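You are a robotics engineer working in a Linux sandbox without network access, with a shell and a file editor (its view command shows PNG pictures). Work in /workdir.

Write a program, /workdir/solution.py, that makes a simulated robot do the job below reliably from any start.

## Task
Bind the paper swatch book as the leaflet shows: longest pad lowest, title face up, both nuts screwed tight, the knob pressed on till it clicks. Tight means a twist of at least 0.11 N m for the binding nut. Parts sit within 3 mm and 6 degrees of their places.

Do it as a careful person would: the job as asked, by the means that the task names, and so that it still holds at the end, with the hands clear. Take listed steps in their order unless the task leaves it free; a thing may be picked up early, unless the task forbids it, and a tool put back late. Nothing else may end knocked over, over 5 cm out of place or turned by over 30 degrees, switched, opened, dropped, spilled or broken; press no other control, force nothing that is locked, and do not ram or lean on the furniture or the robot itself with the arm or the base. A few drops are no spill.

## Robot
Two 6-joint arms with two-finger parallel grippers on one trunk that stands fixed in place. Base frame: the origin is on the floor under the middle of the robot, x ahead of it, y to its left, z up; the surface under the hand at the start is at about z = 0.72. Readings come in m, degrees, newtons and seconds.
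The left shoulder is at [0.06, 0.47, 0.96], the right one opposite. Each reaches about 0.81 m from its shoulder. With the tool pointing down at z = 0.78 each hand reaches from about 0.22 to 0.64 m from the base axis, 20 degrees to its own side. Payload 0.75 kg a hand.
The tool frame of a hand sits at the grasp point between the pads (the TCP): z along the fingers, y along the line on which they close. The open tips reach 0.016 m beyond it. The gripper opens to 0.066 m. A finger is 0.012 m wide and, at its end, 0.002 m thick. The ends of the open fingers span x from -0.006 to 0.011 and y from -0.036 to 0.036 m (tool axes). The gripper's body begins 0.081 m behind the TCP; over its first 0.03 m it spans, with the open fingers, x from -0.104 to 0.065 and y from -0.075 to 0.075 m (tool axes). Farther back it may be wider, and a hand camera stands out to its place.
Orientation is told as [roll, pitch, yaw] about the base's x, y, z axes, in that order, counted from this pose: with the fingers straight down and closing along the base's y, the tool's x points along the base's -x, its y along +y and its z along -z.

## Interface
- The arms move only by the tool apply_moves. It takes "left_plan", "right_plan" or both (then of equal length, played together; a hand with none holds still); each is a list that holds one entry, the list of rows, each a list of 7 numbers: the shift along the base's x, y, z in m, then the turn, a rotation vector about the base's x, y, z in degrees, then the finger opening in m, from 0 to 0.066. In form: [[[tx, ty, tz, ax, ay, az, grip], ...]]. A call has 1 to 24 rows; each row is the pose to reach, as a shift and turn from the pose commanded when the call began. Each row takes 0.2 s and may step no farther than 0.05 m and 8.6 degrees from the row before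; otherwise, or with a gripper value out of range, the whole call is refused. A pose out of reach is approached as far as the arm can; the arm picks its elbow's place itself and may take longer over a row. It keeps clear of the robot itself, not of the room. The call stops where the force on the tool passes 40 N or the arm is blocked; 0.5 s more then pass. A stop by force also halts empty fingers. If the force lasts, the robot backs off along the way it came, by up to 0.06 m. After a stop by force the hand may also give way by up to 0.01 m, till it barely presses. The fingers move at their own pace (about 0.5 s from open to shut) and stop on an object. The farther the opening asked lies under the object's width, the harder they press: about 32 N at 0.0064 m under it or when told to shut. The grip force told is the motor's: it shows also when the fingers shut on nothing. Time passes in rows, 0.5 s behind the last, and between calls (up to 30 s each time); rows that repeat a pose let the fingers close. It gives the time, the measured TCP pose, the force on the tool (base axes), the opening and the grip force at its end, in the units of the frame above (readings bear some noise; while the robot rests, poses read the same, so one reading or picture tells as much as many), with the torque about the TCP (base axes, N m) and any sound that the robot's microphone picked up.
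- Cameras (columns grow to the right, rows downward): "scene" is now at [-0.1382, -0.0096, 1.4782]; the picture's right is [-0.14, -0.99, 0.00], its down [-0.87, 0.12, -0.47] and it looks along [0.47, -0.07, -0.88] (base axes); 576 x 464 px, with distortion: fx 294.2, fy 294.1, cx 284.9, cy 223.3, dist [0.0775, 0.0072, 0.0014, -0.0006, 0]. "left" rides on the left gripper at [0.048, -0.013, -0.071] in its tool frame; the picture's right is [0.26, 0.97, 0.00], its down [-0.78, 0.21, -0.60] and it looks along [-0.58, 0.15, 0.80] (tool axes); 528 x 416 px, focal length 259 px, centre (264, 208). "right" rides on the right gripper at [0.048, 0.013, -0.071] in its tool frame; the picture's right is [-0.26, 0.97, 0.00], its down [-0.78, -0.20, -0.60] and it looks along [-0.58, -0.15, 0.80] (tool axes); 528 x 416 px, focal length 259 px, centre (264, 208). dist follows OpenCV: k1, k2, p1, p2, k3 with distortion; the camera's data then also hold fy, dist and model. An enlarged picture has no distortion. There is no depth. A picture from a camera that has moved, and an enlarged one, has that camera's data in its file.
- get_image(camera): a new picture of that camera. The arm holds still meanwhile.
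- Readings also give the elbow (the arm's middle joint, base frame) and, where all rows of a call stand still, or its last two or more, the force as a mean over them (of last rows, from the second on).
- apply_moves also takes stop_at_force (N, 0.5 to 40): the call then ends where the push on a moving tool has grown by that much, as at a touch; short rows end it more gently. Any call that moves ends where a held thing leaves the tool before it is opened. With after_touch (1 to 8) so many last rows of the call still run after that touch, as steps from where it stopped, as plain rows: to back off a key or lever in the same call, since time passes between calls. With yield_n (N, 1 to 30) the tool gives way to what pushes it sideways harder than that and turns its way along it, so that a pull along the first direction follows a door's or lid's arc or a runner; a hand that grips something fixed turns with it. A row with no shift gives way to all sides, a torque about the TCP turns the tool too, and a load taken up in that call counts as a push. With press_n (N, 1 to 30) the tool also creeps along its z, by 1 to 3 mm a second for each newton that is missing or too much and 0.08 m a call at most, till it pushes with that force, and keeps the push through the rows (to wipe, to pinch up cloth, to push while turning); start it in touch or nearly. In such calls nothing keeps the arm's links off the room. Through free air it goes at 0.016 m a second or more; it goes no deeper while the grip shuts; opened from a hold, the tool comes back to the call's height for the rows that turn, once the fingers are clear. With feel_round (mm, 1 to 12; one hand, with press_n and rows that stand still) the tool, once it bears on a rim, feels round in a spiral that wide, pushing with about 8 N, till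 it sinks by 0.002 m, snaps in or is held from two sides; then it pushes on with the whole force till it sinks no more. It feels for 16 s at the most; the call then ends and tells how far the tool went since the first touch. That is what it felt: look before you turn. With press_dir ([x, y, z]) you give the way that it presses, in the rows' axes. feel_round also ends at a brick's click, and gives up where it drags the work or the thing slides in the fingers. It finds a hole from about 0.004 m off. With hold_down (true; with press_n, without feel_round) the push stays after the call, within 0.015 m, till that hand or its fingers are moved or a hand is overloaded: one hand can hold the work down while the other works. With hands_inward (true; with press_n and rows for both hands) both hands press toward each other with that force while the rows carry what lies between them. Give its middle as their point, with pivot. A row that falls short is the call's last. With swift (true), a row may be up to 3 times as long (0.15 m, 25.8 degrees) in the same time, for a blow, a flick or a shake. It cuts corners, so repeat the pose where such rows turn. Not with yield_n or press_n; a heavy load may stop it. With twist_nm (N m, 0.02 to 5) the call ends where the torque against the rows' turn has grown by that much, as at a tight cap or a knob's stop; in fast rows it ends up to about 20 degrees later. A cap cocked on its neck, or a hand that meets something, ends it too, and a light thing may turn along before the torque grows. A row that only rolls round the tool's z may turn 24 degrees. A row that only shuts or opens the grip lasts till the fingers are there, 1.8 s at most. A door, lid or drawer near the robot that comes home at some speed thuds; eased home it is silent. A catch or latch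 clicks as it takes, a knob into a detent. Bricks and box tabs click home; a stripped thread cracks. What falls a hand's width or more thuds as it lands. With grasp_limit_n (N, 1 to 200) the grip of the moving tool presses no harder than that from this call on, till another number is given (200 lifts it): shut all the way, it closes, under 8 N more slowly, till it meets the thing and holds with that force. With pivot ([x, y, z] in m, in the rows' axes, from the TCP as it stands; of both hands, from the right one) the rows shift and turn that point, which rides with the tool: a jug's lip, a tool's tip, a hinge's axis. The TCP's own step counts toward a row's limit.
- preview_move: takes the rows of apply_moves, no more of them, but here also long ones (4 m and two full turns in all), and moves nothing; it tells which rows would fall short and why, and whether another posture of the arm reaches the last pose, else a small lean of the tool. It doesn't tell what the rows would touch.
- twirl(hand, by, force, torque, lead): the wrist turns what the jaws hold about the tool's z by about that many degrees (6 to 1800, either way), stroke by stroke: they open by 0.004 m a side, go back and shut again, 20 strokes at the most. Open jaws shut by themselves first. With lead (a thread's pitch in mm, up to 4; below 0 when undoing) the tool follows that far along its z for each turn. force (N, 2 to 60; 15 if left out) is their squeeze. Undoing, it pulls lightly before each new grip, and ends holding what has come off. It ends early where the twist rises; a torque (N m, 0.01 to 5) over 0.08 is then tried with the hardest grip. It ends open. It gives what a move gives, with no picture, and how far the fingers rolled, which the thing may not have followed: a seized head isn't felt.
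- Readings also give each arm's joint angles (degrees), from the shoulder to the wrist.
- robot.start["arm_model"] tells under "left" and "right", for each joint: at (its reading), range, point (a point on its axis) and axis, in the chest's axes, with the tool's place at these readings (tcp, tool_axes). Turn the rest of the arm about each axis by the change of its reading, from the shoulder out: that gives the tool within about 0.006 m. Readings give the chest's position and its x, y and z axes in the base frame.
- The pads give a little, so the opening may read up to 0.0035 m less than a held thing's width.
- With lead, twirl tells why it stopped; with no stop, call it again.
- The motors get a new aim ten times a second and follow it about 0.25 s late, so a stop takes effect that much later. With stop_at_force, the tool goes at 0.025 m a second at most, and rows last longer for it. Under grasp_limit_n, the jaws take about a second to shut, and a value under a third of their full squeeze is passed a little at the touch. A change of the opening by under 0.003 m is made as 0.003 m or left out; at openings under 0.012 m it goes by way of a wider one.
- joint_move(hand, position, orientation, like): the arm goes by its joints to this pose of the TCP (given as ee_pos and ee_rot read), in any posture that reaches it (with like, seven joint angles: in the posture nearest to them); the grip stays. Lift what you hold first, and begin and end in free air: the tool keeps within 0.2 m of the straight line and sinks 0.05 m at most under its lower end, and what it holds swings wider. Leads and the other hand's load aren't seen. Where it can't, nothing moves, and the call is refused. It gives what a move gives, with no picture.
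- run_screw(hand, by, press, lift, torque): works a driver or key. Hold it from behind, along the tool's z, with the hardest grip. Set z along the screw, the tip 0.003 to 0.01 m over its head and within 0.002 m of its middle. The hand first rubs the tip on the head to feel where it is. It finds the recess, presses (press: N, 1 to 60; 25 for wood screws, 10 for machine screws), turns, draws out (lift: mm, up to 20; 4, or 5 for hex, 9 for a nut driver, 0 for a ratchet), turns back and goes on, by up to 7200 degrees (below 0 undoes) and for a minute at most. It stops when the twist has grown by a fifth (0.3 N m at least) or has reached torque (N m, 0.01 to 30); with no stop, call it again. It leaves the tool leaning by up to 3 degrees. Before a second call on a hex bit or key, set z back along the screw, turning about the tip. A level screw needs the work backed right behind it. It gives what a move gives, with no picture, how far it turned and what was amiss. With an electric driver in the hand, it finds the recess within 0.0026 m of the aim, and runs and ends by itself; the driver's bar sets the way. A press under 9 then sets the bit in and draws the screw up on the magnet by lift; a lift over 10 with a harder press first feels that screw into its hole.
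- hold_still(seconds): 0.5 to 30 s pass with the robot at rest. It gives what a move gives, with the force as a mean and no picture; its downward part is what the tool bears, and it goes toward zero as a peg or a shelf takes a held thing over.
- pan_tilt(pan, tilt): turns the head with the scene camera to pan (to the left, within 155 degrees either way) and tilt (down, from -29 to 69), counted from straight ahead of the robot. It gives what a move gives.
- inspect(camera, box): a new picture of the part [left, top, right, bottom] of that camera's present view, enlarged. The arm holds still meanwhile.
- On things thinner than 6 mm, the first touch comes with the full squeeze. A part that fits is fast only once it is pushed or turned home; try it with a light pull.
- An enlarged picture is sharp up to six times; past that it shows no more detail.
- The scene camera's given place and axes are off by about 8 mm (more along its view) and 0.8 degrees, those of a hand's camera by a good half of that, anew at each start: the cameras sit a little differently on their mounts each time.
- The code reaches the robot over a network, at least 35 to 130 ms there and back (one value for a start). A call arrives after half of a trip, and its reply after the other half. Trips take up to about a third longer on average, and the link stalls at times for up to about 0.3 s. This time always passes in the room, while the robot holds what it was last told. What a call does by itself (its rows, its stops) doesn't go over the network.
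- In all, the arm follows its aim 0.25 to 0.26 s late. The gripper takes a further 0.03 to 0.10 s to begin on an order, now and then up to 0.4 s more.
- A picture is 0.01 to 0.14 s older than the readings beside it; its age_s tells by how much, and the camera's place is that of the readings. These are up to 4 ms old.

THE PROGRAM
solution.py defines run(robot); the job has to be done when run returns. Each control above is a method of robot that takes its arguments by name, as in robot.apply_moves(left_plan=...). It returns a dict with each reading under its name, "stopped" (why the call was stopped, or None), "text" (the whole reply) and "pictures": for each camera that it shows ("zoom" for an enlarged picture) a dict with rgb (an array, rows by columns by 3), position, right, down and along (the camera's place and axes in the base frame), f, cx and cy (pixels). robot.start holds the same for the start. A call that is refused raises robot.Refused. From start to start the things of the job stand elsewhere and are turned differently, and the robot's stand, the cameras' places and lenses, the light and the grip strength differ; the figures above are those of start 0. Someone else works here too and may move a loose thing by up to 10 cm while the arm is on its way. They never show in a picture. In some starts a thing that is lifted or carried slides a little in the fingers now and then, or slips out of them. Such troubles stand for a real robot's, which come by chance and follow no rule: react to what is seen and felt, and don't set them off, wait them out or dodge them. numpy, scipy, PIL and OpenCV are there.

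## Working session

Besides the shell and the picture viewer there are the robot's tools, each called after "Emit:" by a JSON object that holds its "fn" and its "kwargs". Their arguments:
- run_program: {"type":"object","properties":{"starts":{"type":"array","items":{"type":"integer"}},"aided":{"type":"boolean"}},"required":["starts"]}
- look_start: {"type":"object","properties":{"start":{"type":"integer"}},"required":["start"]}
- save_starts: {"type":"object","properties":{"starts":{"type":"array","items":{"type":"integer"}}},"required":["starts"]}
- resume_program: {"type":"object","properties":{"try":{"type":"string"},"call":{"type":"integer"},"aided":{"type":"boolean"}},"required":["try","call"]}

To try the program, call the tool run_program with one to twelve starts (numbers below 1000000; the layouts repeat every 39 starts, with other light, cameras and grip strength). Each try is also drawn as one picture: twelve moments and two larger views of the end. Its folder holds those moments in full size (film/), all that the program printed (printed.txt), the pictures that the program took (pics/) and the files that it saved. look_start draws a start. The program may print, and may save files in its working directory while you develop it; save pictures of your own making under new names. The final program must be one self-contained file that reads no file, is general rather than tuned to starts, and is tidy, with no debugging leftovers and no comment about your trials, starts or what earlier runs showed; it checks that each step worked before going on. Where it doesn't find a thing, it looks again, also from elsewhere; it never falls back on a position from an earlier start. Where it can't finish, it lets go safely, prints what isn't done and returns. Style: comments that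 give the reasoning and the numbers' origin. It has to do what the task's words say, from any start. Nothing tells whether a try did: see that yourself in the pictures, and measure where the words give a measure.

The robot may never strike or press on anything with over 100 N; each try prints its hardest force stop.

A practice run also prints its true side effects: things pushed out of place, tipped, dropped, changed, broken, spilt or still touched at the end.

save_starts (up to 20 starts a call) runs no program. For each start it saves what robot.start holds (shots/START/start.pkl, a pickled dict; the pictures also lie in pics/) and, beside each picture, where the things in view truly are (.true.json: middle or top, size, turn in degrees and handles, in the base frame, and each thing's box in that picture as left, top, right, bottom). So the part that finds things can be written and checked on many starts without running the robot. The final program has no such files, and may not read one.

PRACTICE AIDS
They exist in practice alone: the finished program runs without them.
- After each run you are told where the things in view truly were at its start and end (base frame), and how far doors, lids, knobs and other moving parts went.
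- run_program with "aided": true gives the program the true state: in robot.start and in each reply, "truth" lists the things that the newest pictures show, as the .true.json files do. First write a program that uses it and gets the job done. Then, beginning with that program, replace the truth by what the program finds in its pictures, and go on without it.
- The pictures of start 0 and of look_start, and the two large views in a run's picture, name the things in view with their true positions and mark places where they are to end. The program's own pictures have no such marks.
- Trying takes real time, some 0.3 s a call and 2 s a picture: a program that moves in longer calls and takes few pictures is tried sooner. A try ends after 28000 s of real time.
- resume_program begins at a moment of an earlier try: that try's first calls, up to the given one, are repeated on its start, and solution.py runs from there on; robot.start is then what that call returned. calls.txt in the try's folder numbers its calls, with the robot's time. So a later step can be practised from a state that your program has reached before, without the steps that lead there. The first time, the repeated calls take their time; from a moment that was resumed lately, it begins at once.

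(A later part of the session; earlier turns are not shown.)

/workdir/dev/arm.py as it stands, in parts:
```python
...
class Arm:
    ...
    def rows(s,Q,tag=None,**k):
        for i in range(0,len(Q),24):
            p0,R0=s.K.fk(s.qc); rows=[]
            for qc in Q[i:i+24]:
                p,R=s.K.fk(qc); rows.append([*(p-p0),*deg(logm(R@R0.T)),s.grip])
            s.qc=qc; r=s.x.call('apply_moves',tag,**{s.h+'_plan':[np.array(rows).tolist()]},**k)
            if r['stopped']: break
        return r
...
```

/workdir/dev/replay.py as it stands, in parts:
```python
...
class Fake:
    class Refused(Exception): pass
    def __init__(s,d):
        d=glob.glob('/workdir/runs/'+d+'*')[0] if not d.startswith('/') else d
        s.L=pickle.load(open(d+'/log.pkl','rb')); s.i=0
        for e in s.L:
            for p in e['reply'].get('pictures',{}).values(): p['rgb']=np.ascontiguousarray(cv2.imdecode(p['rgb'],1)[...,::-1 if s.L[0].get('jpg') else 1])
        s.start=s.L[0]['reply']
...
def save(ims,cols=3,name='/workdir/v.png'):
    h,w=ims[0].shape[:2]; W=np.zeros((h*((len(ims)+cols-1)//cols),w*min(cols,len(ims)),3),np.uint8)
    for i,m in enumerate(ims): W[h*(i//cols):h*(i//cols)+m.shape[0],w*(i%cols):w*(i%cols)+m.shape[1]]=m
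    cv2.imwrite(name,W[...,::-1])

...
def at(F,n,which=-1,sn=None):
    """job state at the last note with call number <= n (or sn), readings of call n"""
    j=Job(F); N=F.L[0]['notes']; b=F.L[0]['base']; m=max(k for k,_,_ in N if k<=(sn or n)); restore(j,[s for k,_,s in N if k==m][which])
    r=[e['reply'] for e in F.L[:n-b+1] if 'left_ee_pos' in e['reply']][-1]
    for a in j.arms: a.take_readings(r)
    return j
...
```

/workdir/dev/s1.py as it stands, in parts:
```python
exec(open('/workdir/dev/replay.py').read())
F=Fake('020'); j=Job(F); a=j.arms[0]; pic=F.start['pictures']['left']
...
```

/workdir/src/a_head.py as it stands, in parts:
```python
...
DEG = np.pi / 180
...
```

Emit:
{"fn": "run_program", "kwargs": {"starts": [11,20,5], "aided": true}}

```text
start 11: the program ran to its end; ended at 967 s after 680 calls; force stops 0; side effects: none; picture: runs/025_start11/film.png
truly, at the start (base frame, m): swatch pad middle [0.341, 0.047, 0.741], turned -90.0 degrees; swatch pad middle [0.337, -0.309, 0.741], turned -90.0 degrees; swatch pad middle [0.333, -0.485, 0.741], turned -90.0 degrees; swatch pad middle [0.329, 0.135, 0.741], turned -90.0 degrees; swatch pad middle [0.325, -0.041, 0.741], turned -90.0 degrees; swatch pad middle [0.321, -0.397, 0.741], turned -90.0 degrees; swatch pad middle [0.503, 0.135, 0.741], turned -90.0 degrees; swatch pad middle [0.507, -0.041, 0.741], turned -90.0 degrees; swatch pad middle [0.511, -0.397, 0.741], turned -90.0 degrees; front cover middle [0.516, -0.309, 0.74], turned -90.0 degrees; spine strip middle [0.52, 0.047, 0.74], turned -90.0 degrees; binding nut middle [0.483, 0.026, 0.735], turned 30.0 degrees; binding nut middle [0.584, -0.072, 0.726], turned -131.0 degrees; pull knob middle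 [0.483, -0.525, 0.737], turned 120.0 degrees; posted back cover middle [0.39, -0.175, 0.758], turned -90.0 degrees; swatch kit board middle [0.41, -0.175, 0.729], turned -90.0 degrees
truly, at the end (base frame, m): swatch pad middle [0.406, -0.183, 0.737], turned -90.0 degrees; swatch pad middle [0.41, -0.183, 0.741], turned -90.0 degrees; swatch pad middle [0.414, -0.183, 0.745], turned -90.0 degrees; swatch pad middle [0.418, -0.183, 0.749], turned -90.0 degrees; swatch pad middle [0.421, -0.183, 0.752], turned -90.0 degrees; swatch pad middle [0.426, -0.183, 0.756], turned -90.0 degrees; swatch pad middle [0.429, -0.183, 0.76], turned -90.0 degrees; swatch pad middle [0.434, -0.182, 0.764], turned -90.0 degrees; swatch pad middle [0.437, -0.183, 0.768], turned -90.0 degrees; front cover middle [0.443, -0.183, 0.774], turned -90.0 degrees; spine strip middle [0.347, -0.006, 0.733], turned -90.0 degrees; binding nut middle [0.482, 0.018, 0.735], turned 31.0 degrees; binding nut middle [0.584, -0.072, 0.726], turned -131.0 degrees; posted back cover middle [0.39, -0.183, 0.758], turned -90.0 degrees; swatch kit board middle [0.41, -0.184, 0.729], turned -90.0 degrees; swatch book leaflet middle [0.747, 0.093, 0.853], turned -101.0 degrees
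0.0 -0.4] 0.77 1.00
554 confirm spine  [523.3 43.2 742.6|0.0 -0.0 -0.4] 0.79 1.00
556 grip spine  0.1mm [-3.2 3.3 -13.2|0.2 0.7 0.4]
the fingers closed to 0.1 mm on the spine strip; trying again
559 plan spine  l(523,44,742 y-0|x1 h0 l25 lo-2.5 o66 c0.4) l(313,-46,742 y-0|x1 h0 l25 lo-2.5 o66 c0.0)
562 confirm spine  [523.3 43.3 742.9|0.0 0.0 -0.1] 0.72 1.00
571 confirm spine  [523.2 43.2 742.7|0.0 -0.0 -0.3] 0.76 1.00
574 confirm spine  [523.4 43.2 742.4|0.0 -0.0 -0.5] 0.80 1.00
576 grip spine  0.0mm [-1.9 3.1 -13.4|0.7 0.5 -0.1]
the fingers closed to 0.0 mm on the spine strip; trying again
579 plan spine  l(523,44,742 y-0|x1 h0 l25 lo-2.5 o66 c0.4) l(313,-46,742 y-0|x1 h0 l25 lo-2.5 o66 c0.0)
582 confirm spine  [523.1 43.1 743.0|0.0 0.0 -0.4] 0.76 1.00
592 confirm spine  [523.0 43.2 742.6|0.0 -0.0 -0.4] 0.75 1.00
595 confirm spine  [523.2 43.0 742.7|-0.0 -0.0 -0.6] 0.78 1.00
597 grip spine  0.0mm [-0.4 -0.1 -5.1|0.4 0.1 -0.2]
the fingers closed to 0.0 mm on the spine strip; trying again
600 plan spine  l(523,43,742 y0|x1 h0 l30 lo-2.5 o66 c0.2) l(313,-46,742 y-0|x1 h0 l30 lo-2.5 o66 c0.0)
603 confirm spine  [522.6 42.9 743.3|0.0 0.0 0.5] 0.74 1.00
615 confirm spine  [522.8 42.7 742.6|0.0 0.0 0.8] 0.70 0.92
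618 confirm spine  [522.5 42.4 743.2|0.0 0.0 0.7] 0.79 1.00
620 grip spine  51.2mm [0.9 -2.5 0.8|-0.0 -0.3 0.3]
622 held spine  [345.5 -22.1 770.9|1.3 5.4 1.9] 0.97 [-0.1 -0.1 0.3|-0.2 6.4 -0.1]
633 plan spine  r(313,-46,742 y-0|x1 h0 l15 lo-2.5 o66 c0.0) r(466,-178,782 y-0|x1 h0 l15 lo-2.5 o66 c0.0)
637 confirm spine  [309.2 -44.2 741.2|-0.0 0.0 5.2] 0.15 1.00
the spine strip is not where it was seen; trying again
642 plan spine  r(351,-14,742 y-175|x0 h0 l10 lo0.0 o66 c0.4) r(466,-178,782 y-0|x0 h0 l10 lo0.0 o66 c0.0)
647 confirm spine  [353.1 -15.4 740.1|-0.0 -0.0 -173.3] 0.68 1.00
651 confirm spine  [353.8 -15.6 738.7|-0.0 -0.0 -172.8] 0.58 1.00
653 confirm spine  [354.0 -15.8 738.2|-0.0 -0.0 -172.6] 0.51 1.00
the spine strip is not where it was seen; trying again
659 plan spine  r(351,-14,742 y2|x0 h0 l15 lo0.0 o66 c0.0) r(466,-178,782 y-0|x0 h0 l15 lo0.0 o66 c0.0)
663 confirm spine  [351.2 -15.0 740.4|-0.0 -0.0 0.7] 0.64 1.00
667 confirm spine  [350.6 -15.4 737.8|-0.0 -0.0 -0.3] 0.55 1.00
669 confirm spine  [350.2 -15.6 735.2|-0.0 -0.0 -1.0] 0.63 1.00
671 grip spine  0.0mm [-3.7 -1.8 -2.9|-0.5 0.4 -0.4]
the fingers closed to 0.0 mm on the spine strip; trying again
no way found to bring the spine strip to its place; trying again
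680 sheets
cpu 52

start 20: the program ran to its end; ended at 564 s after 426 calls; force stops 0; side effects: none; picture: runs/025_start20/film.png
truly, at the start (base frame, m): swatch pad middle [0.391, 0.197, 0.741], turned -90.0 degrees; swatch pad middle [0.387, -0.159, 0.741], turned -90.0 degrees; swatch pad middle [0.383, -0.335, 0.741], turned -90.0 degrees; swatch pad middle [0.379, 0.285, 0.741], turned -90.0 degrees; swatch pad middle [0.375, 0.109, 0.741], turned -90.0 degrees; swatch pad middle [0.371, -0.247, 0.741], turned -90.0 degrees; swatch pad middle [0.553, 0.285, 0.741], turned -90.0 degrees; swatch pad middle [0.557, 0.109, 0.741], turned -90.0 degrees; swatch pad middle [0.561, -0.247, 0.741], turned -90.0 degrees; front cover middle [0.566, -0.159, 0.74], turned -90.0 degrees; spine strip middle [0.57, 0.197, 0.74], turned -90.0 degrees; binding nut middle [0.45, -0.079, 0.735], turned 150.0 degrees; binding nut middle [0.553, 0.039, 0.735], turned -134.0 degrees; pull knob middle [0.521, -0.076, 0.737], turned -100.0 degrees; posted back cover middle [0.44, -0.025, 0.758], turned -90.0 degrees; swatch kit board middle [0.46, -0.025, 0.729], turned -90.0 degrees
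truly, at the end (base frame, m): swatch pad middle [0.456, -0.024, 0.737], turned -90.0 degrees; swatch pad middle [0.46, -0.025, 0.741], turned -90.0 degrees; swatch pad middle [0.464, -0.025, 0.745], turned -90.0 degrees; swatch pad middle [0.467, -0.024, 0.749], turned -90.0 degrees; swatch pad middle [0.472, -0.025, 0.752], turned -90.0 degrees; swatch pad middle [0.475, -0.025, 0.756], turned -90.0 degrees; swatch pad middle [0.48, -0.025, 0.76], turned -90.0 degrees; swatch pad middle [0.483, -0.025, 0.764], turned -89.0 degrees; swatch pad middle [0.487, -0.024, 0.768], turned -90.0 degrees; front cover middle [0.492, -0.023, 0.772], turned -91.0 degrees; spine strip middle [0.514, -0.024, 0.775], turned -90.0 degrees; binding nut middle [0.45, -0.079, 0.735], turned 150.0 degrees; binding nut middle [0.553, 0.039, 0.735], turned -134.0 degrees; pull knob middle [0.521, -0.076, 0.737], turned -100.0 degrees; swatch kit board middle [0.46, -0.025, 0.729], turned -90.0 degrees; posted back cover middle [0.44, -0.024, 0.758], turned -90.0 degrees
 1.00
323 grip 86 mm  51.2mm [0.7 -0.8 2.6|-0.4 -0.5 -0.1]
326 held 86 mm  [486.8 -17.6 798.3|-0.2 -1.0 0.5] 0.87 [-0.7 -0.2 -0.1|-0.1 -1.0 0.5]
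326 book 86 mm  [514.0 -18.8 733.3|0.0 -0.0 0.4] 0.96 1.00
331 entered 86 mm  [-0.7  0.2  3.8] [ 0.4 -0.5 -5.2] [-2.4, 2.4, 2.0]
333 down 86 mm  [ 0.3 -0.8  3.2] 4.8mm [-5.6, 7.3, 3.2]
336 seated 86 mm  1.00 1.00 1.00 [0.7 -0.5 -2.2|-0.5 -0.9 0.3]
336 plan 78 mm  r(593,-241,743 y1|x-4 h0 l30 lo-2.5 o66 c0.0) r(514,-19,777 y0|x-4 h0 l30 lo-2.5 o66 c0.4)
341 confirm 78 mm  [592.0 -242.0 743.3|0.0 -0.0 0.9] 0.98 1.00
347 confirm 78 mm  [592.3 -242.3 743.1|0.0 -0.0 0.8] 0.94 1.00
350 confirm 78 mm  [591.9 -242.3 742.6|0.0 -0.0 0.7] 0.93 1.00
352 grip 78 mm  51.2mm [-1.7 1.8 -1.0|-0.1 0.2 0.0]
355 held 78 mm  [488.0 -19.3 795.9|-0.2 -0.5 0.7] 0.94 [0.1 0.2 0.8|0.1 -0.8 -0.0]
355 book 78 mm  [514.0 -21.8 733.1|0.0 -0.0 0.4] 0.92 1.00
360 entered 78 mm  [ 0.4 -0.1  3.2] [-0.6 -0.7 -7.6] [-6.3, -8.1, 3.2]
362 caught 78 mm  [  1.3   1.3 -12. ] -14.8mm [1.3, 2.1, 5.9]
364 down 78 mm  [ 1.1 -0.   2.9] 2.2mm [2.0, 0.9, 2.1]
367 seated 78 mm  1.00 1.00 1.00 [1.0 0.2 -2.3|0.3 -1.1 0.1]
367 plan front  r(591,-154,743 y1|x-4 h0 l30 lo-2.5 o66 c0.0) r(514,-22,781 y0|x-4 h0 l30 lo-2.5 o66 c0.3)
370 confirm front  [590.8 -154.2 742.1|0.0 -0.0 0.8] 0.98 1.00
374 confirm front  [590.5 -154.2 742.2|0.0 -0.0 0.8] 0.99 1.00
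376 confirm front  [590.3 -154.2 742.4|0.0 -0.0 0.8] 0.96 1.00
378 grip front  51.2mm [-2.1 -0.5 -0.7|-0.1 0.5 0.0]
381 held front  [491.1 -23.9 799.7|0.3 -0.9 0.3] 1.00 [1.1 0.2 1.0|0.4 -0.8 -0.2]
381 book front  [514.6 -21.3 732.9|0.0 -0.0 0.6] 0.94 1.00
394 entered front  [-0.3 -0.9  3.7] [ 0.4 -0.7 -6.5] [-8.8, -11.8, 2.1]
395 down front  [0.8 1.2 3.5] 2.7mm [-5.2, -8.1, 2.7]
398 seated front  0.97 1.00 1.00 [0.4 1.6 -4.0|-0.0 0.2 -0.5]
398 plan spine  l(568,204,743 y1|x1 h0 l35 lo-2.5 o66 c0.0) l(515,-21,783 y1|x1 h0 l35 lo-2.5 o66 c1.7)
403 confirm spine  [567.8 204.7 743.5|0.0 -0.0 0.9] 0.81 1.00
405 confirm spine  [567.7 204.5 743.2|0.0 0.0 0.9] 0.82 1.00
407 confirm spine  [567.7 204.6 743.0|0.0 0.0 0.9] 0.79 1.00
409 grip spine  51.2mm [-1.5 1.6 -0.6|-0.1 0.1 -0.1]
411 held spine  [487.3 -21.4 796.7|-0.8 3.1 0.2] 0.91 [0.3 -0.2 0.0|-0.8 3.1 -0.2]
411 book spine  [514.9 -18.1 733.8|0.0 -0.0 0.9] 0.90 1.00
423 entered spine  [ 0.3 -0.2  4.6] [-0.7  0.8 -6.8] [-6.3, 9.7, 2.5]
423 down spine  [-0.7  0.8  3.2] 2.1mm [-6.3, 9.7, 2.5]
426 seated spine  1.00 1.00 1.00 [-0.2 0.4 -0.9|0.7 -0.9 -0.0]
426 sheets
cpu 30

start 5: the program ran to its end; ended at 769 s after 525 calls; force stops 0; side effects: none; picture: runs/025_start5/film.png
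truly, at the start (base frame, m): swatch pad middle [0.341, 0.147, 0.741], turned -90.0 degrees; swatch pad middle [0.337, -0.209, 0.741], turned -90.0 degrees; swatch pad middle [0.333, -0.385, 0.741], turned -90.0 degrees; swatch pad middle [0.329, 0.235, 0.741], turned -90.0 degrees; swatch pad middle [0.325, 0.059, 0.741], turned -90.0 degrees; swatch pad middle [0.321, -0.297, 0.741], turned -90.0 degrees; swatch pad middle [0.503, 0.235, 0.741], turned -90.0 degrees; swatch pad middle [0.507, 0.059, 0.741], turned -90.0 degrees; swatch pad middle [0.511, -0.297, 0.741], turned -90.0 degrees; front cover middle [0.516, -0.209, 0.74], turned -90.0 degrees; spine strip middle [0.52, 0.147, 0.74], turned -90.0 degrees; binding nut middle [0.593, 0.043, 0.726], turned 12.0 degrees; binding nut middle [0.65, -0.186, 0.726], turned -26.0 degrees; pull knob middle [0.41, -0.275, 0.737], turned -95.0 degrees; posted back cover middle [0.39, -0.075, 0.758], turned -90.0 degrees; swatch kit board middle [0.41, -0.075, 0.729], turned -90.0 degrees
truly, at the end (base frame, m): swatch pad middle [0.405, -0.076, 0.737], turned -90.0 degrees; swatch pad middle [0.41, -0.075, 0.741], turned -90.0 degrees; swatch pad middle [0.413, -0.076, 0.745], turned -90.0 degrees; swatch pad middle [0.417, -0.075, 0.749], turned -90.0 degrees; swatch pad middle [0.421, -0.076, 0.752], turned -90.0 degrees; swatch pad middle [0.425, -0.074, 0.756], turned -92.0 degrees; swatch pad middle [0.429, -0.074, 0.76], turned -91.0 degrees; swatch pad middle [0.434, -0.075, 0.764], turned -90.0 degrees; swatch pad middle [0.438, -0.075, 0.768], turned -90.0 degrees; front cover middle [0.442, -0.076, 0.772], turned -89.0 degrees; spine strip middle [0.465, -0.075, 0.775], turned -90.0 degrees; binding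 nut middle [0.593, 0.043, 0.726], turned 12.0 degrees; pull knob middle [0.41, -0.275, 0.737], turned -95.0 degrees; swatch kit board middle [0.41, -0.075, 0.729], turned -90.0 degrees; posted back cover middle [0.39, -0.075, 0.758], turned -90.0 degrees; swatch book leaflet middle [0.773, 0.153, 0.853], turned -98.0 degrees
truly, parts that move: embossing roller carrier plate slides from 0 (shut) to 250 (open) mm: 0 at the start, 0 to 0 on the way, 0 at the end
66 c0.0)
432 confirm 78 mm  [530.7 -294.4 739.8|0.0 -0.0 0.2] 0.96 1.00
436 confirm 78 mm  [530.8 -294.2 739.5|0.0 -0.0 0.2] 0.94 1.00
438 confirm 78 mm  [530.9 -294.5 739.6|0.0 -0.0 0.2] 0.93 1.00
440 grip 78 mm  51.3mm [0.1 -0.5 0.9|-0.0 -0.0 -0.1]
443 held 78 mm  [433.3 -72.3 795.7|-0.0 -0.3 0.2] 0.94 [0.6 0.1 0.3|0.1 -0.4 -0.1]
443 book 78 mm  [456.7 -73.6 730.1|0.0 -0.0 0.2] 0.99 1.00
446 entered 78 mm  [-0.2 -0.5  3.2] [ 0.  -0.7 -6.2] [-0.9, -1.5, 2.7]
447 down 78 mm  [0.1 0.6 4.8] 3.6mm [-2.5, -4.3, 3.6]
450 seated 78 mm  0.74 0.36 1.00 [0.2 0.8 -1.5|-2.5 4.4 -0.4]
450 plan front  r(531,-207,739 y1|x-4 h0 l15 lo-2.5 o66 c0.0) r(457,-74,778 y0|x-4 h0 l15 lo-2.5 o66 c0.0)
453 confirm front  [530.7 -206.4 739.2|-0.0 -0.0 0.3] 0.95 1.00
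455 confirm front  [530.5 -206.1 739.4|0.0 -0.0 0.3] 0.98 1.00
457 confirm front  [530.5 -206.3 739.4|0.0 -0.0 0.3] 0.95 1.00
459 grip front  51.3mm [-1.9 -0.6 0.0|-0.3 0.1 0.5]
462 held front  [431.7 -72.2 794.5|-0.4 -0.4 1.3] 1.00 [0.1 0.2 0.5|-0.3 -0.4 0.8]
462 book front  [456.4 -73.7 730.3|0.0 -0.0 0.2] 0.99 1.00
469 entered front  [0.2 0.5 5.7] [-0.5 -0.4 -5.3] [1.7, 1.7, 2.7]
470 down front  [-0.4 -0.4  1.4] 3.0mm [-7.1, -7.8, 3.0]
473 seated front  1.00 1.00 1.00 [0.2 -0.5 -0.2|-0.0 -3.3 0.1]
473 plan spine  l(511,149,739 y0|x1 h0 l15 lo-2.5 o66 c0.0) l(372,16,729 y0|x1 h0 l15 lo-2.5 o66 c0.0)
477 confirm spine  [511.3 149.3 739.3|-0.0 -0.0 0.5] 0.94 1.00
479 confirm spine  [511.0 149.3 738.7|-0.0 -0.0 0.7] 0.95 1.00
482 confirm spine  [511.2 149.5 738.7|-0.0 -0.0 0.5] 0.96 1.00
484 grip spine  51.6mm [-0.5 1.7 0.7|0.2 0.2 0.0]
486 held spine  [372.5 15.5 749.8|-0.4 -1.0 0.3] 0.91 [0.9 -0.2 0.2|-0.1 -1.1 0.1]
492 plan spine  r(372,16,729 y0|x-0 h0 l20 lo0.0 o66 c0.0) r(456,-74,781 y0|x-0 h0 l20 lo0.0 o66 c0.0)
497 confirm spine  [372.4 16.2 730.2|0.0 0.0 0.2] 1.00 1.00
501 confirm spine  [372.6 16.0 730.2|0.0 0.0 0.2] 0.96 1.00
504 confirm spine  [372.5 16.2 729.9|0.0 0.0 0.2] 0.92 1.00
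506 grip spine  51.3mm [-1.6 -1.7 0.4|-0.0 0.7 -0.0]
508 held spine  [429.9 -75.5 793.0|0.3 0.8 0.1] 0.84 [0.0 0.1 0.1|0.3 0.7 -0.2]
508 book spine  [456.5 -73.6 730.2|0.0 -0.0 0.3] 1.00 1.00
515 entered spine  [-0. -0.  4.] [ 1.1 -0.4 -1. ] [0.9, 2.4, 9.0]
518 entered spine  [ 0.3 -0.3  3.2] [ 1.3  1.  -0.3] [-1.4, -2.6, 7.8]
521 entered spine  [-0.1 -0.3  4.5] [-0.3  0.6 -5.1] [0.8, -0.1, 2.6]
522 down spine  [-0.2  0.  -2.8] 0.5mm [-4.6, -3.1, 3.3]
525 seated spine  1.00 1.00 1.00 [0.3 0.6 -2.8|-0.1 0.1 0.2]
525 sheets
cpu 51
```

```bash
cd /workdir && grep -v "confirm\|held\|plan" runs/025_start11/printed.txt | cut -c1-130 | head -90; sed -n '/plan front/,/557/p' runs/025_start11/printed.txt | grep "confirm\|plan\|held" | cut -c1-150 | head -12
```

```text
60 grip 142 mm 51.2mm [-1.5 -0.6 0.9|-0.1 0.1 -0.1]
63 book 142 mm [465.6 -178.3 730.9|-0.0 -0.0 -0.4] 0.96 1.00
78 entered 142 mm [-0.6 -0.3  3.6] [3.  1.1 0.9] [-5.5, -5.7, 9.1]
85 entered 142 mm [ 0.  -0.4  4. ] [ 1.1 -0.4 -5.8] [-0.4, -0.9, 2.9]
87 caught 142 mm [  2.6  -0.  -10.9] -45.4mm [-4.0, -3.9, 13.6]
93 down 142 mm [ 0.5 -0.4  1.6] 3.6mm [-2.5, -2.9, 4.5]
96 seated 142 mm 0.99 1.00 1.00 [1.0 0.1 -2.0|0.1 -0.5 0.1]
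109 grip 134 mm 51.2mm [-1.8 -0.7 -1.4|-0.1 0.1 0.1]
112 book 134 mm [465.8 -177.6 731.7|-0.0 -0.0 -0.4] 0.91 1.00
124 entered 134 mm [ 0.8 -0.   4.2] [ 1.  -1.1 -6.5] [0.1, -1.4, 3.2]
129 down 134 mm [ 1.   0.1 -0.7] 1.2mm [1.2, 0.8, 1.9]
132 seated 134 mm 0.97 1.00 1.00 [1.5 0.3 -2.2|-0.4 0.8 0.2]
146 grip 126 mm 51.2mm [1.0 0.4 1.6|0.2 -0.4 0.1]
149 book 126 mm [469.0 -177.7 731.5|-0.0 -0.0 -0.5] 0.94 1.00
164 entered 126 mm [0.6 0.1 3.4] [ 0.7  0.5 -5.1] [1.3, 0.5, 2.3]
169 down 126 mm [ 0.2 -0.4  3.6] 3.7mm [0.4, 1.6, 2.3]
172 seated 126 mm 0.98 0.0mm 0.0mm [-0.2 -0.1 -1.4|-0.2 -0.1 0.2]
194 grip 118 mm 50.8mm [-0.8 2.2 -2.1|0.6 0.3 -0.0]
215 grip 118 mm 51.2mm [-1.5 -0.1 -0.6|-0.0 0.2 0.3]
218 book 118 mm [466.0 -178.3 731.0|-0.0 -0.0 -0.4] 0.97 1.00
223 entered 118 mm [0.4 0.3 5. ] [ 0.3 -0.5 -5.1] [0.8, 0.4, 3.1]
227 down 118 mm [ 0.  -0.8  0.4] 2.3mm [-5.0, -5.1, 4.5]
230 seated 118 mm 0.78 1.00 1.00 [0.6 -0.4 -2.4|-0.6 2.8 -0.5]
241 grip 110 mm 51.2mm [-1.1 -0.5 0.3|0.0 0.2 0.1]
244 book 110 mm [465.8 -178.3 731.3|-0.0 -0.0 -0.5] 0.99 1.00
251 entered 110 mm [0.3 0.6 4.1] [2.5 2.  0. ] [-4.9, -2.9, 11.6]
256 entered 110 mm [-0.3 -0.3  3.1] [ 0.9  0.3 -5.5] [-0.3, -0.9, 2.0]
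258 caught 110 mm [  1.4   0.9 -12.1] -29.7mm [-5.6, -4.1, 13.0]
261 caught 110 mm [  1.3   1.1 -12.1] -29.7mm [-3.1, -1.5, 13.1]
265 down 110 mm [-0.8  0.2  3.8] 3.3mm [-1.2, -2.1, 1.7]
268 seated 110 mm 0.98 1.00 1.00 [-0.3 -0.1 -1.5|0.2 -0.6 -0.1]
281 grip 102 mm 51.2mm [0.1 0.1 0.7|-0.0 0.1 -0.1]
284 book 102 mm [465.7 -177.5 732.5|-0.0 -0.0 -0.4] 0.93 1.00
295 entered 102 mm [0.9 0.2 4.1] [ 1.3  0.7 -0.9] [-0.6, -0.4, 7.6]
298 entered 102 mm [-0.3  0.1  4.3] [ 1.3  1.1 -1.2] [0.1, 1.0, 10.0]
314 entered 102 mm [-1.3 -0.2  3.2] [ 0.2  0.8 -3.4] [0.6, 1.0, 1.7]
318 down 102 mm [0.9 0.5 3.3] 3.4mm [1.2, 0.3, 2.7]
321 seated 102 mm 0.83 1.00 1.00 [1.6 0.5 -3.0|-0.3 2.4 -0.2]
335 grip 94 mm  50.8mm [0.1 0.3 0.8|-0.0 -0.2 -0.0]
the 94 mm pad is not where it was seen; trying again
372 grip 94 mm  51.4mm [1.6 -3.5 7.6|-0.7 0.1 -0.2]
375 book 94 mm  [465.7 -178.2 731.7|-0.0 -0.0 -0.4] 0.98 1.00
382 entered 94 mm  [-0.   0.2  4.6] [ 2.   0.9 -0.7] [-3.6, -2.8, 8.2]
391 entered 94 mm  [0.1 0.1 3.3] [ 1.1  0.8 -4.8] [1.3, 1.0, 2.1]
393 caught 94 mm  [  1.5   1.  -12.7] -16.5mm [-1.7, -0.8, 12.8]
395 down 94 mm  [-0.5 -0.3  7.4] 8.5mm [-4.3, -3.6, 4.0]
398 seated 94 mm  0.99 1.00 1.00 [0.9 0.1 -2.2|-0.1 0.1 -0.1]
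408 grip 86 mm  51.2mm [-0.1 0.8 3.0|0.1 -0.2 -0.0]
411 book 86 mm  [465.8 -178.5 730.8|-0.0 -0.0 -0.5] 0.97 0.98
414 entered 86 mm  [0.4 0.5 4. ] [ 2.1  0.9 -0.3] [-4.8, -3.0, 10.3]
429 entered 86 mm  [0.9 0.5 4.1] [-0.  -0.1 -5.8] [-0.8, -0.7, 1.5]
431 down 86 mm  [1.  0.7 6.1] 6.2mm [-0.7, 1.1, 4.8]
434 seated 86 mm  1.00 1.00 1.00 [0.9 0.9 -1.7|0.2 -0.8 -0.1]
445 grip 78 mm  51.2mm [-3.0 -0.1 -0.0|-0.0 0.4 -0.4]
448 book 78 mm  [466.0 -177.8 731.6|-0.0 -0.0 -0.4] 0.99 1.00
453 entered 78 mm  [-0.5 -0.1  4.6] [ 0.3  0.7 -5.5] [1.6, -0.3, 3.3]
455 down 78 mm  [-0.1 -0.2  1.9] 3.0mm [-1.4, -0.9, 2.4]
458 seated 78 mm  0.91 1.00 1.00 [-0.3 0.1 -1.8|-0.6 4.0 -0.4]
470 grip front  51.2mm [-2.9 -0.4 -2.5|-0.0 0.5 0.0]
473 book front  [466.4 -177.9 731.9|-0.0 -0.0 -0.3] 0.99 1.00
488 entered front  [0.5 0.2 4.3] [ 0.8 -0.4 -1.5] [-2.0, -1.4, 9.9]
491 entered front  [-0.3 -0.5  3.2] [ 0.3  0.7 -5.5] [1.6, 0.8, 2.4]
492 down front  [ 0.4 -0.3  0.3] 1.7mm [-0.8, -1.0, 2.3]
495 seated front  0.99 1.00 1.00 [0.7 -0.5 0.1|0.4 -4.0 -0.3]
514 grip spine  0.0mm [-5.9 11.4 -26.0|0.9 0.6 0.2]
the fingers closed to 0.0 mm on the spine strip; trying again
536 grip spine  0.4mm [-4.6 2.0 -9.7|-0.3 0.0 0.4]
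the fingers closed to 0.4 mm on the spine strip; trying again
556 grip spine  0.1mm [-3.2 3.3 -13.2|0.2 0.7 0.4]
the fingers closed to 0.1 mm on the spine strip; trying again
576 grip spine  0.0mm [-1.9 3.1 -13.4|0.7 0.5 -0.1]
the fingers closed to 0.0 mm on the spine strip; trying again
597 grip spine  0.0mm [-0.4 -0.1 -5.1|0.4 0.1 -0.2]
the fingers closed to 0.0 mm on the spine strip; trying again
620 grip spine  51.2mm [0.9 -2.5 0.8|-0.0 -0.3 0.3]
the spine strip is not where it was seen; trying again
the spine strip is not where it was seen; trying again
671 grip spine  0.0mm [-3.7 -1.8 -2.9|-0.5 0.4 -0.4]
the fingers closed to 0.0 mm on the spine strip; trying again
no way found to bring the spine strip to its place; trying again
680 sheets
cpu 52
458 plan front  r(539,-311,742 y-0|x-4 h0 l15 lo-2.5 o66 c0.0) r(466,-178,779 y-0|x-4 h0 l15 lo-2.5 o66 c0.0)
461 confirm front  [538.9 -312.5 741.2|0.0 -0.0 -0.4] 0.95 1.00
465 confirm front  [538.8 -312.5 741.2|0.0 -0.0 -0.4] 0.96 1.00
468 confirm front  [538.7 -312.3 740.9|0.0 -0.0 -0.4] 1.00 1.00
473 held front  [443.7 -176.4 798.4|-0.0 -0.7 0.5] 0.97 [1.0 0.3 1.8|-0.1 -0.5 1.0]
495 plan spine  l(524,44,742 y-0|x1 h0 l25 lo-2.5 o66 c0.4) l(313,-46,742 y-0|x1 h0 l25 lo-2.5 o66 c0.0)
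500 confirm spine  [523.3 43.2 743.0|0.0 -0.0 -0.2] 0.75 1.00
509 confirm spine  [523.4 43.3 742.7|0.0 -0.0 -0.3] 0.77 0.95
512 confirm spine  [523.5 43.1 742.5|0.0 -0.0 -0.4] 0.78 0.95
519 plan spine  l(523,44,742 y0|x1 h0 l25 lo-2.5 o66 c0.4) l(313,-46,742 y-0|x1 h0 l25 lo-2.5 o66 c0.0)
522 confirm spine  [523.4 43.5 743.2|0.0 0.0 -0.3] 0.73 1.00
531 confirm spine  [523.3 43.3 742.9|0.0 0.0 -0.4] 0.77 1.00
```

View /workdir/runs/025_start11/film.png

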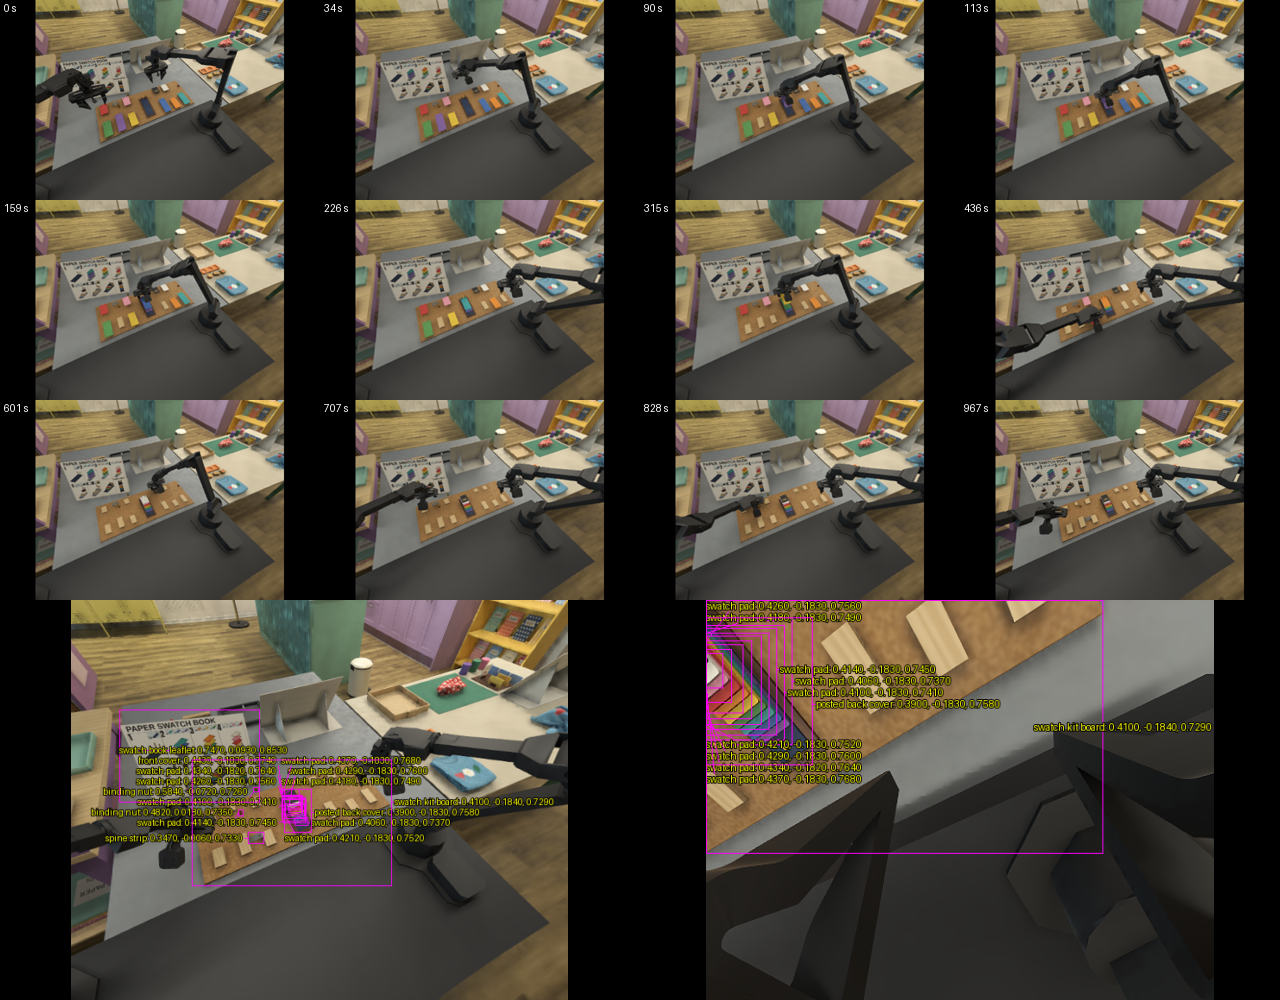

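```bash
cd /workdir && cat > dev/calls.py <<'E'
exec(open('/workdir/dev/replay.py').read())
np.set_printoptions(precision=1,suppress=True,linewidth=200)
F=Fake(sys.argv[1],False); a,b=int(sys.argv[2]),int(sys.argv[3]); base=F.L[0]['base']
for n in range(a,min(b+1,len(F.L)+base)):
    e=F.L[n-base]; r=e['reply']; k=e['k']
    if 'left_ee_pos' not in r: print(n,e['fn'],e.get('refused','')); continue
    h=k.get('hand') or ('left' if 'left_plan' in k else 'right'); rows=k.get(h+'_plan',[[[0]*7]])[0]
    row=np.array(rows[-1])
    print(n,e['fn'][:5],h[0],len(rows),row[:3]*1e3,row[3:6],'|',np.array(r[h+'_ee_pos'])*1e3,r[h+'_ee_rot'],'F',r[h+'_ft_force'],'T',r[h+'_ft_torque'],'w%.1f'%(r[h+'_grip_width']*1e3),r['stopped'] or '')
E
python3 - <<'E'
p='/workdir/dev/replay.py'; s=open(p).read()
s=s.replace("def __init__(s,d):","def __init__(s,d,pics=True):").replace("        for e in s.L:\n","        for e in s.L if pics else s.L[:1]:\n")
open(p,'w').write(s)
E
python3 dev/calls.py 025_start11 496 514; python3 - <<'E'
exec(open('/workdir/dev/replay.py').read())
F=Fake('025_start11')
for n in(335,495,514,556): print(n,at(F,n).arms[0].lag/DEG)
save([list(F.L[n]['reply']['pictures'].values())[0]['rgb'] for n in(500,509,512)])
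print(F.L[511]['reply']['text'][:700])
E
```

```text
496 apply r 19 [-214.1 -236.4  113.6] [  0.1   7.5 -13.8] | [ 246.2 -406.8  948.4] [-0.8, 9.0, 163.2] F [0.8, 2.3, 0.7] T [0.02, -0.07, -0.04] w61.2 
497 apply l 2 [0. 0. 0.] [0. 0. 0.] | [251.4 403.2 972.2] [0.4, 6.8, -166.1] F [-0.2, -0.3, 0.1] T [0.01, 0.01, 0.02] w65.8 
498 apply l 24 [ 272.8 -362.6 -137.2] [  2.6 -17.  -14.6] | [521.4  42.3 822.6] [-1.3, 22.8, 178.3] F [-9.1, 10.3, 0.7] T [-0.07, -0.09, 0.07] w65.8 
499 apply l 1 [ -3.3   4.5 -33.6] [1.  0.8 0.3] | [521.   44.4 797. ] [-1.5, 22.7, 178.3] F [1.5, -2.3, 3.4] T [0.05, 0.07, -0.03] w65.8 
500 get_image 
501 apply l 7 [  6.7   6.8 -16.1] [ 0. -0.  1.] | [526.4  51.4 779.9] [-1.6, 22.7, 179.3] F [3.6, -4.1, 2.3] T [0.06, 0.1, -0.04] w65.8 
502 apply l 4 [-10.1 -19.8  20.7] [-1.4 -1.3 -1.9] | [516.4  39.2 781.6] [-1.5, 22.9, 178.0] F [12.3, -12.5, -3.4] T [0.05, 0.09, -0.06] w65.8 
503 apply l 5 [14.7 15.2  1.7] [-0.1 -0.2  1.9] | [528.8  48.9 784.4] [-1.2, 23.1, 179.4] F [11.6, -12.7, -4.3] T [0.05, 0.12, -0.03] w65.8 
504 apply l 5 [-12.4 -13.9   1.7] [-0.1 -0.2 -1.7] | [519.   40.6 785.9] [-1.2, 23.5, 178.4] F [11.8, -13.6, -4.6] T [0.08, 0.13, -0.03] w65.8 
505 apply l 5 [11.3 12.2  0.2] [-0.  -0.1  1.5] | [526.6  48.6 785.2] [-1.1, 23.2, 179.5] F [11.8, -13.3, -4.2] T [0.03, 0.12, -0.05] w65.8 
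506 apply l 5 [ -9.5 -10.5   1. ] [-0.1 -0.1 -1.3] | [522.1  41.3 786.4] [-1.1, 23.6, 178.7] F [12.8, -13.3, -3.0] T [0.09, 0.11, -0.04] w65.8 
507 apply l 5 [8.7 8.8 1.6] [-0.1 -0.2  1.1] | [525.7  46.4 788.1] [-1.0, 23.6, 179.1] F [11.6, -13.7, -3.9] T [0.08, 0.09, -0.03] w65.8 
508 apply l 6 [-7.6 -7.8 -0.4] [ 0. -0. -1.] | [522.6  42.2 787.6] [-1.0, 23.5, 178.8] F [12.1, -12.6, -3.7] T [0.08, 0.12, -0.03] w65.8 
509 get_image 
510 apply l 7 [  1.3  14.2 -41.3] [2.  1.7 0.8] | [523.   48.9 765.8] [-1.8, 23.3, 178.5] F [1.9, -2.0, 1.5] T [0.07, 0.08, -0.03] w65.8 
511 apply l 4 [ -0.4 -13.6  28.1] [-2.  -1.7 -0.9] | [522.7  43.8 774.6] [-1.1, 23.6, 178.8] F [10.6, -11.2, -3.3] T [-0.02, 0.02, -0.06] w65.8 
512 get_image 
513 apply l 2 [0. 0. 0.] [0. 0. 0.] | [521.3  43.7 775.6] [-1.0, 23.6, 179.0] F [2.0, -1.6, -3.2] T [0.03, 0.06, 0.12] w0.0 
514 apply l 2 [0. 0. 0.] [0. 0. 0.] | [521.4  43.6 775.9] [-1.0, 23.6, 179.0] F [1.8, -2.2, -3.2] T [0.05, 0.03, 0.12] w0.0 
335 [[-0.18 -2.05 -1.06 -0.26 -0.08 -0.23]
 [ 0.22 -0.52 -0.14  0.03  0.01  0.39]]
495 [[-0.18 -2.19 -0.89 -0.56 -0.71 -0.03]
 [ 1.75 -0.22  0.7  -0.13 -0.08  1.04]]
514 [[ 0.31 -3.04 -0.89 -1.26 -1.43 -0.03]
 [ 1.17 -0.43  1.66 -0.13 -0.08  1.74]]
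556 [[ 0.43 -2.94 -0.89 -2.38 -2.87 -0.03]
 [ 1.02 -1.83  3.58 -0.13 -0.08  3.1 ]]
time_s: 660.1
left_ee_pos: [0.5227, 0.0438, 0.7746]
left_ee_rot: [-1.1, 23.6, 178.8]
left_ft_force: [10.6, -11.2, -3.3]
left_ft_torque: [-0.02, 0.02, -0.06]
left_grip_width: 0.0658
left_finger_force: 0.1
left_joint angles: [48.3, 60.6, 0.0, 48.4, -21.5, 57.1, -123.2]
left_elbow: [0.2538, 0.2529, 1.0551]
right_ee_pos: [0.2454, -0.4075, 0.9472]
right_ee_rot: [-0.6, 8.8, 163.1]
right_ft_force: [-0.2, 0.5, -0.7]
right_ft_torque: [-0.01, -0.06, -0.05]
right_grip_width: 0.0612
right_finger_force: 0.1
right_joint angles: [24.0, -32.9, 0.0, 142.2, -5.9, 63.7, -136.9]
right_elbow: [-0.0431, -0.5159, 1.2439]
left joints allow a turn about the tool's z of: [50.0, -290.0]
chest position: [-0.0, -0.0001,
```

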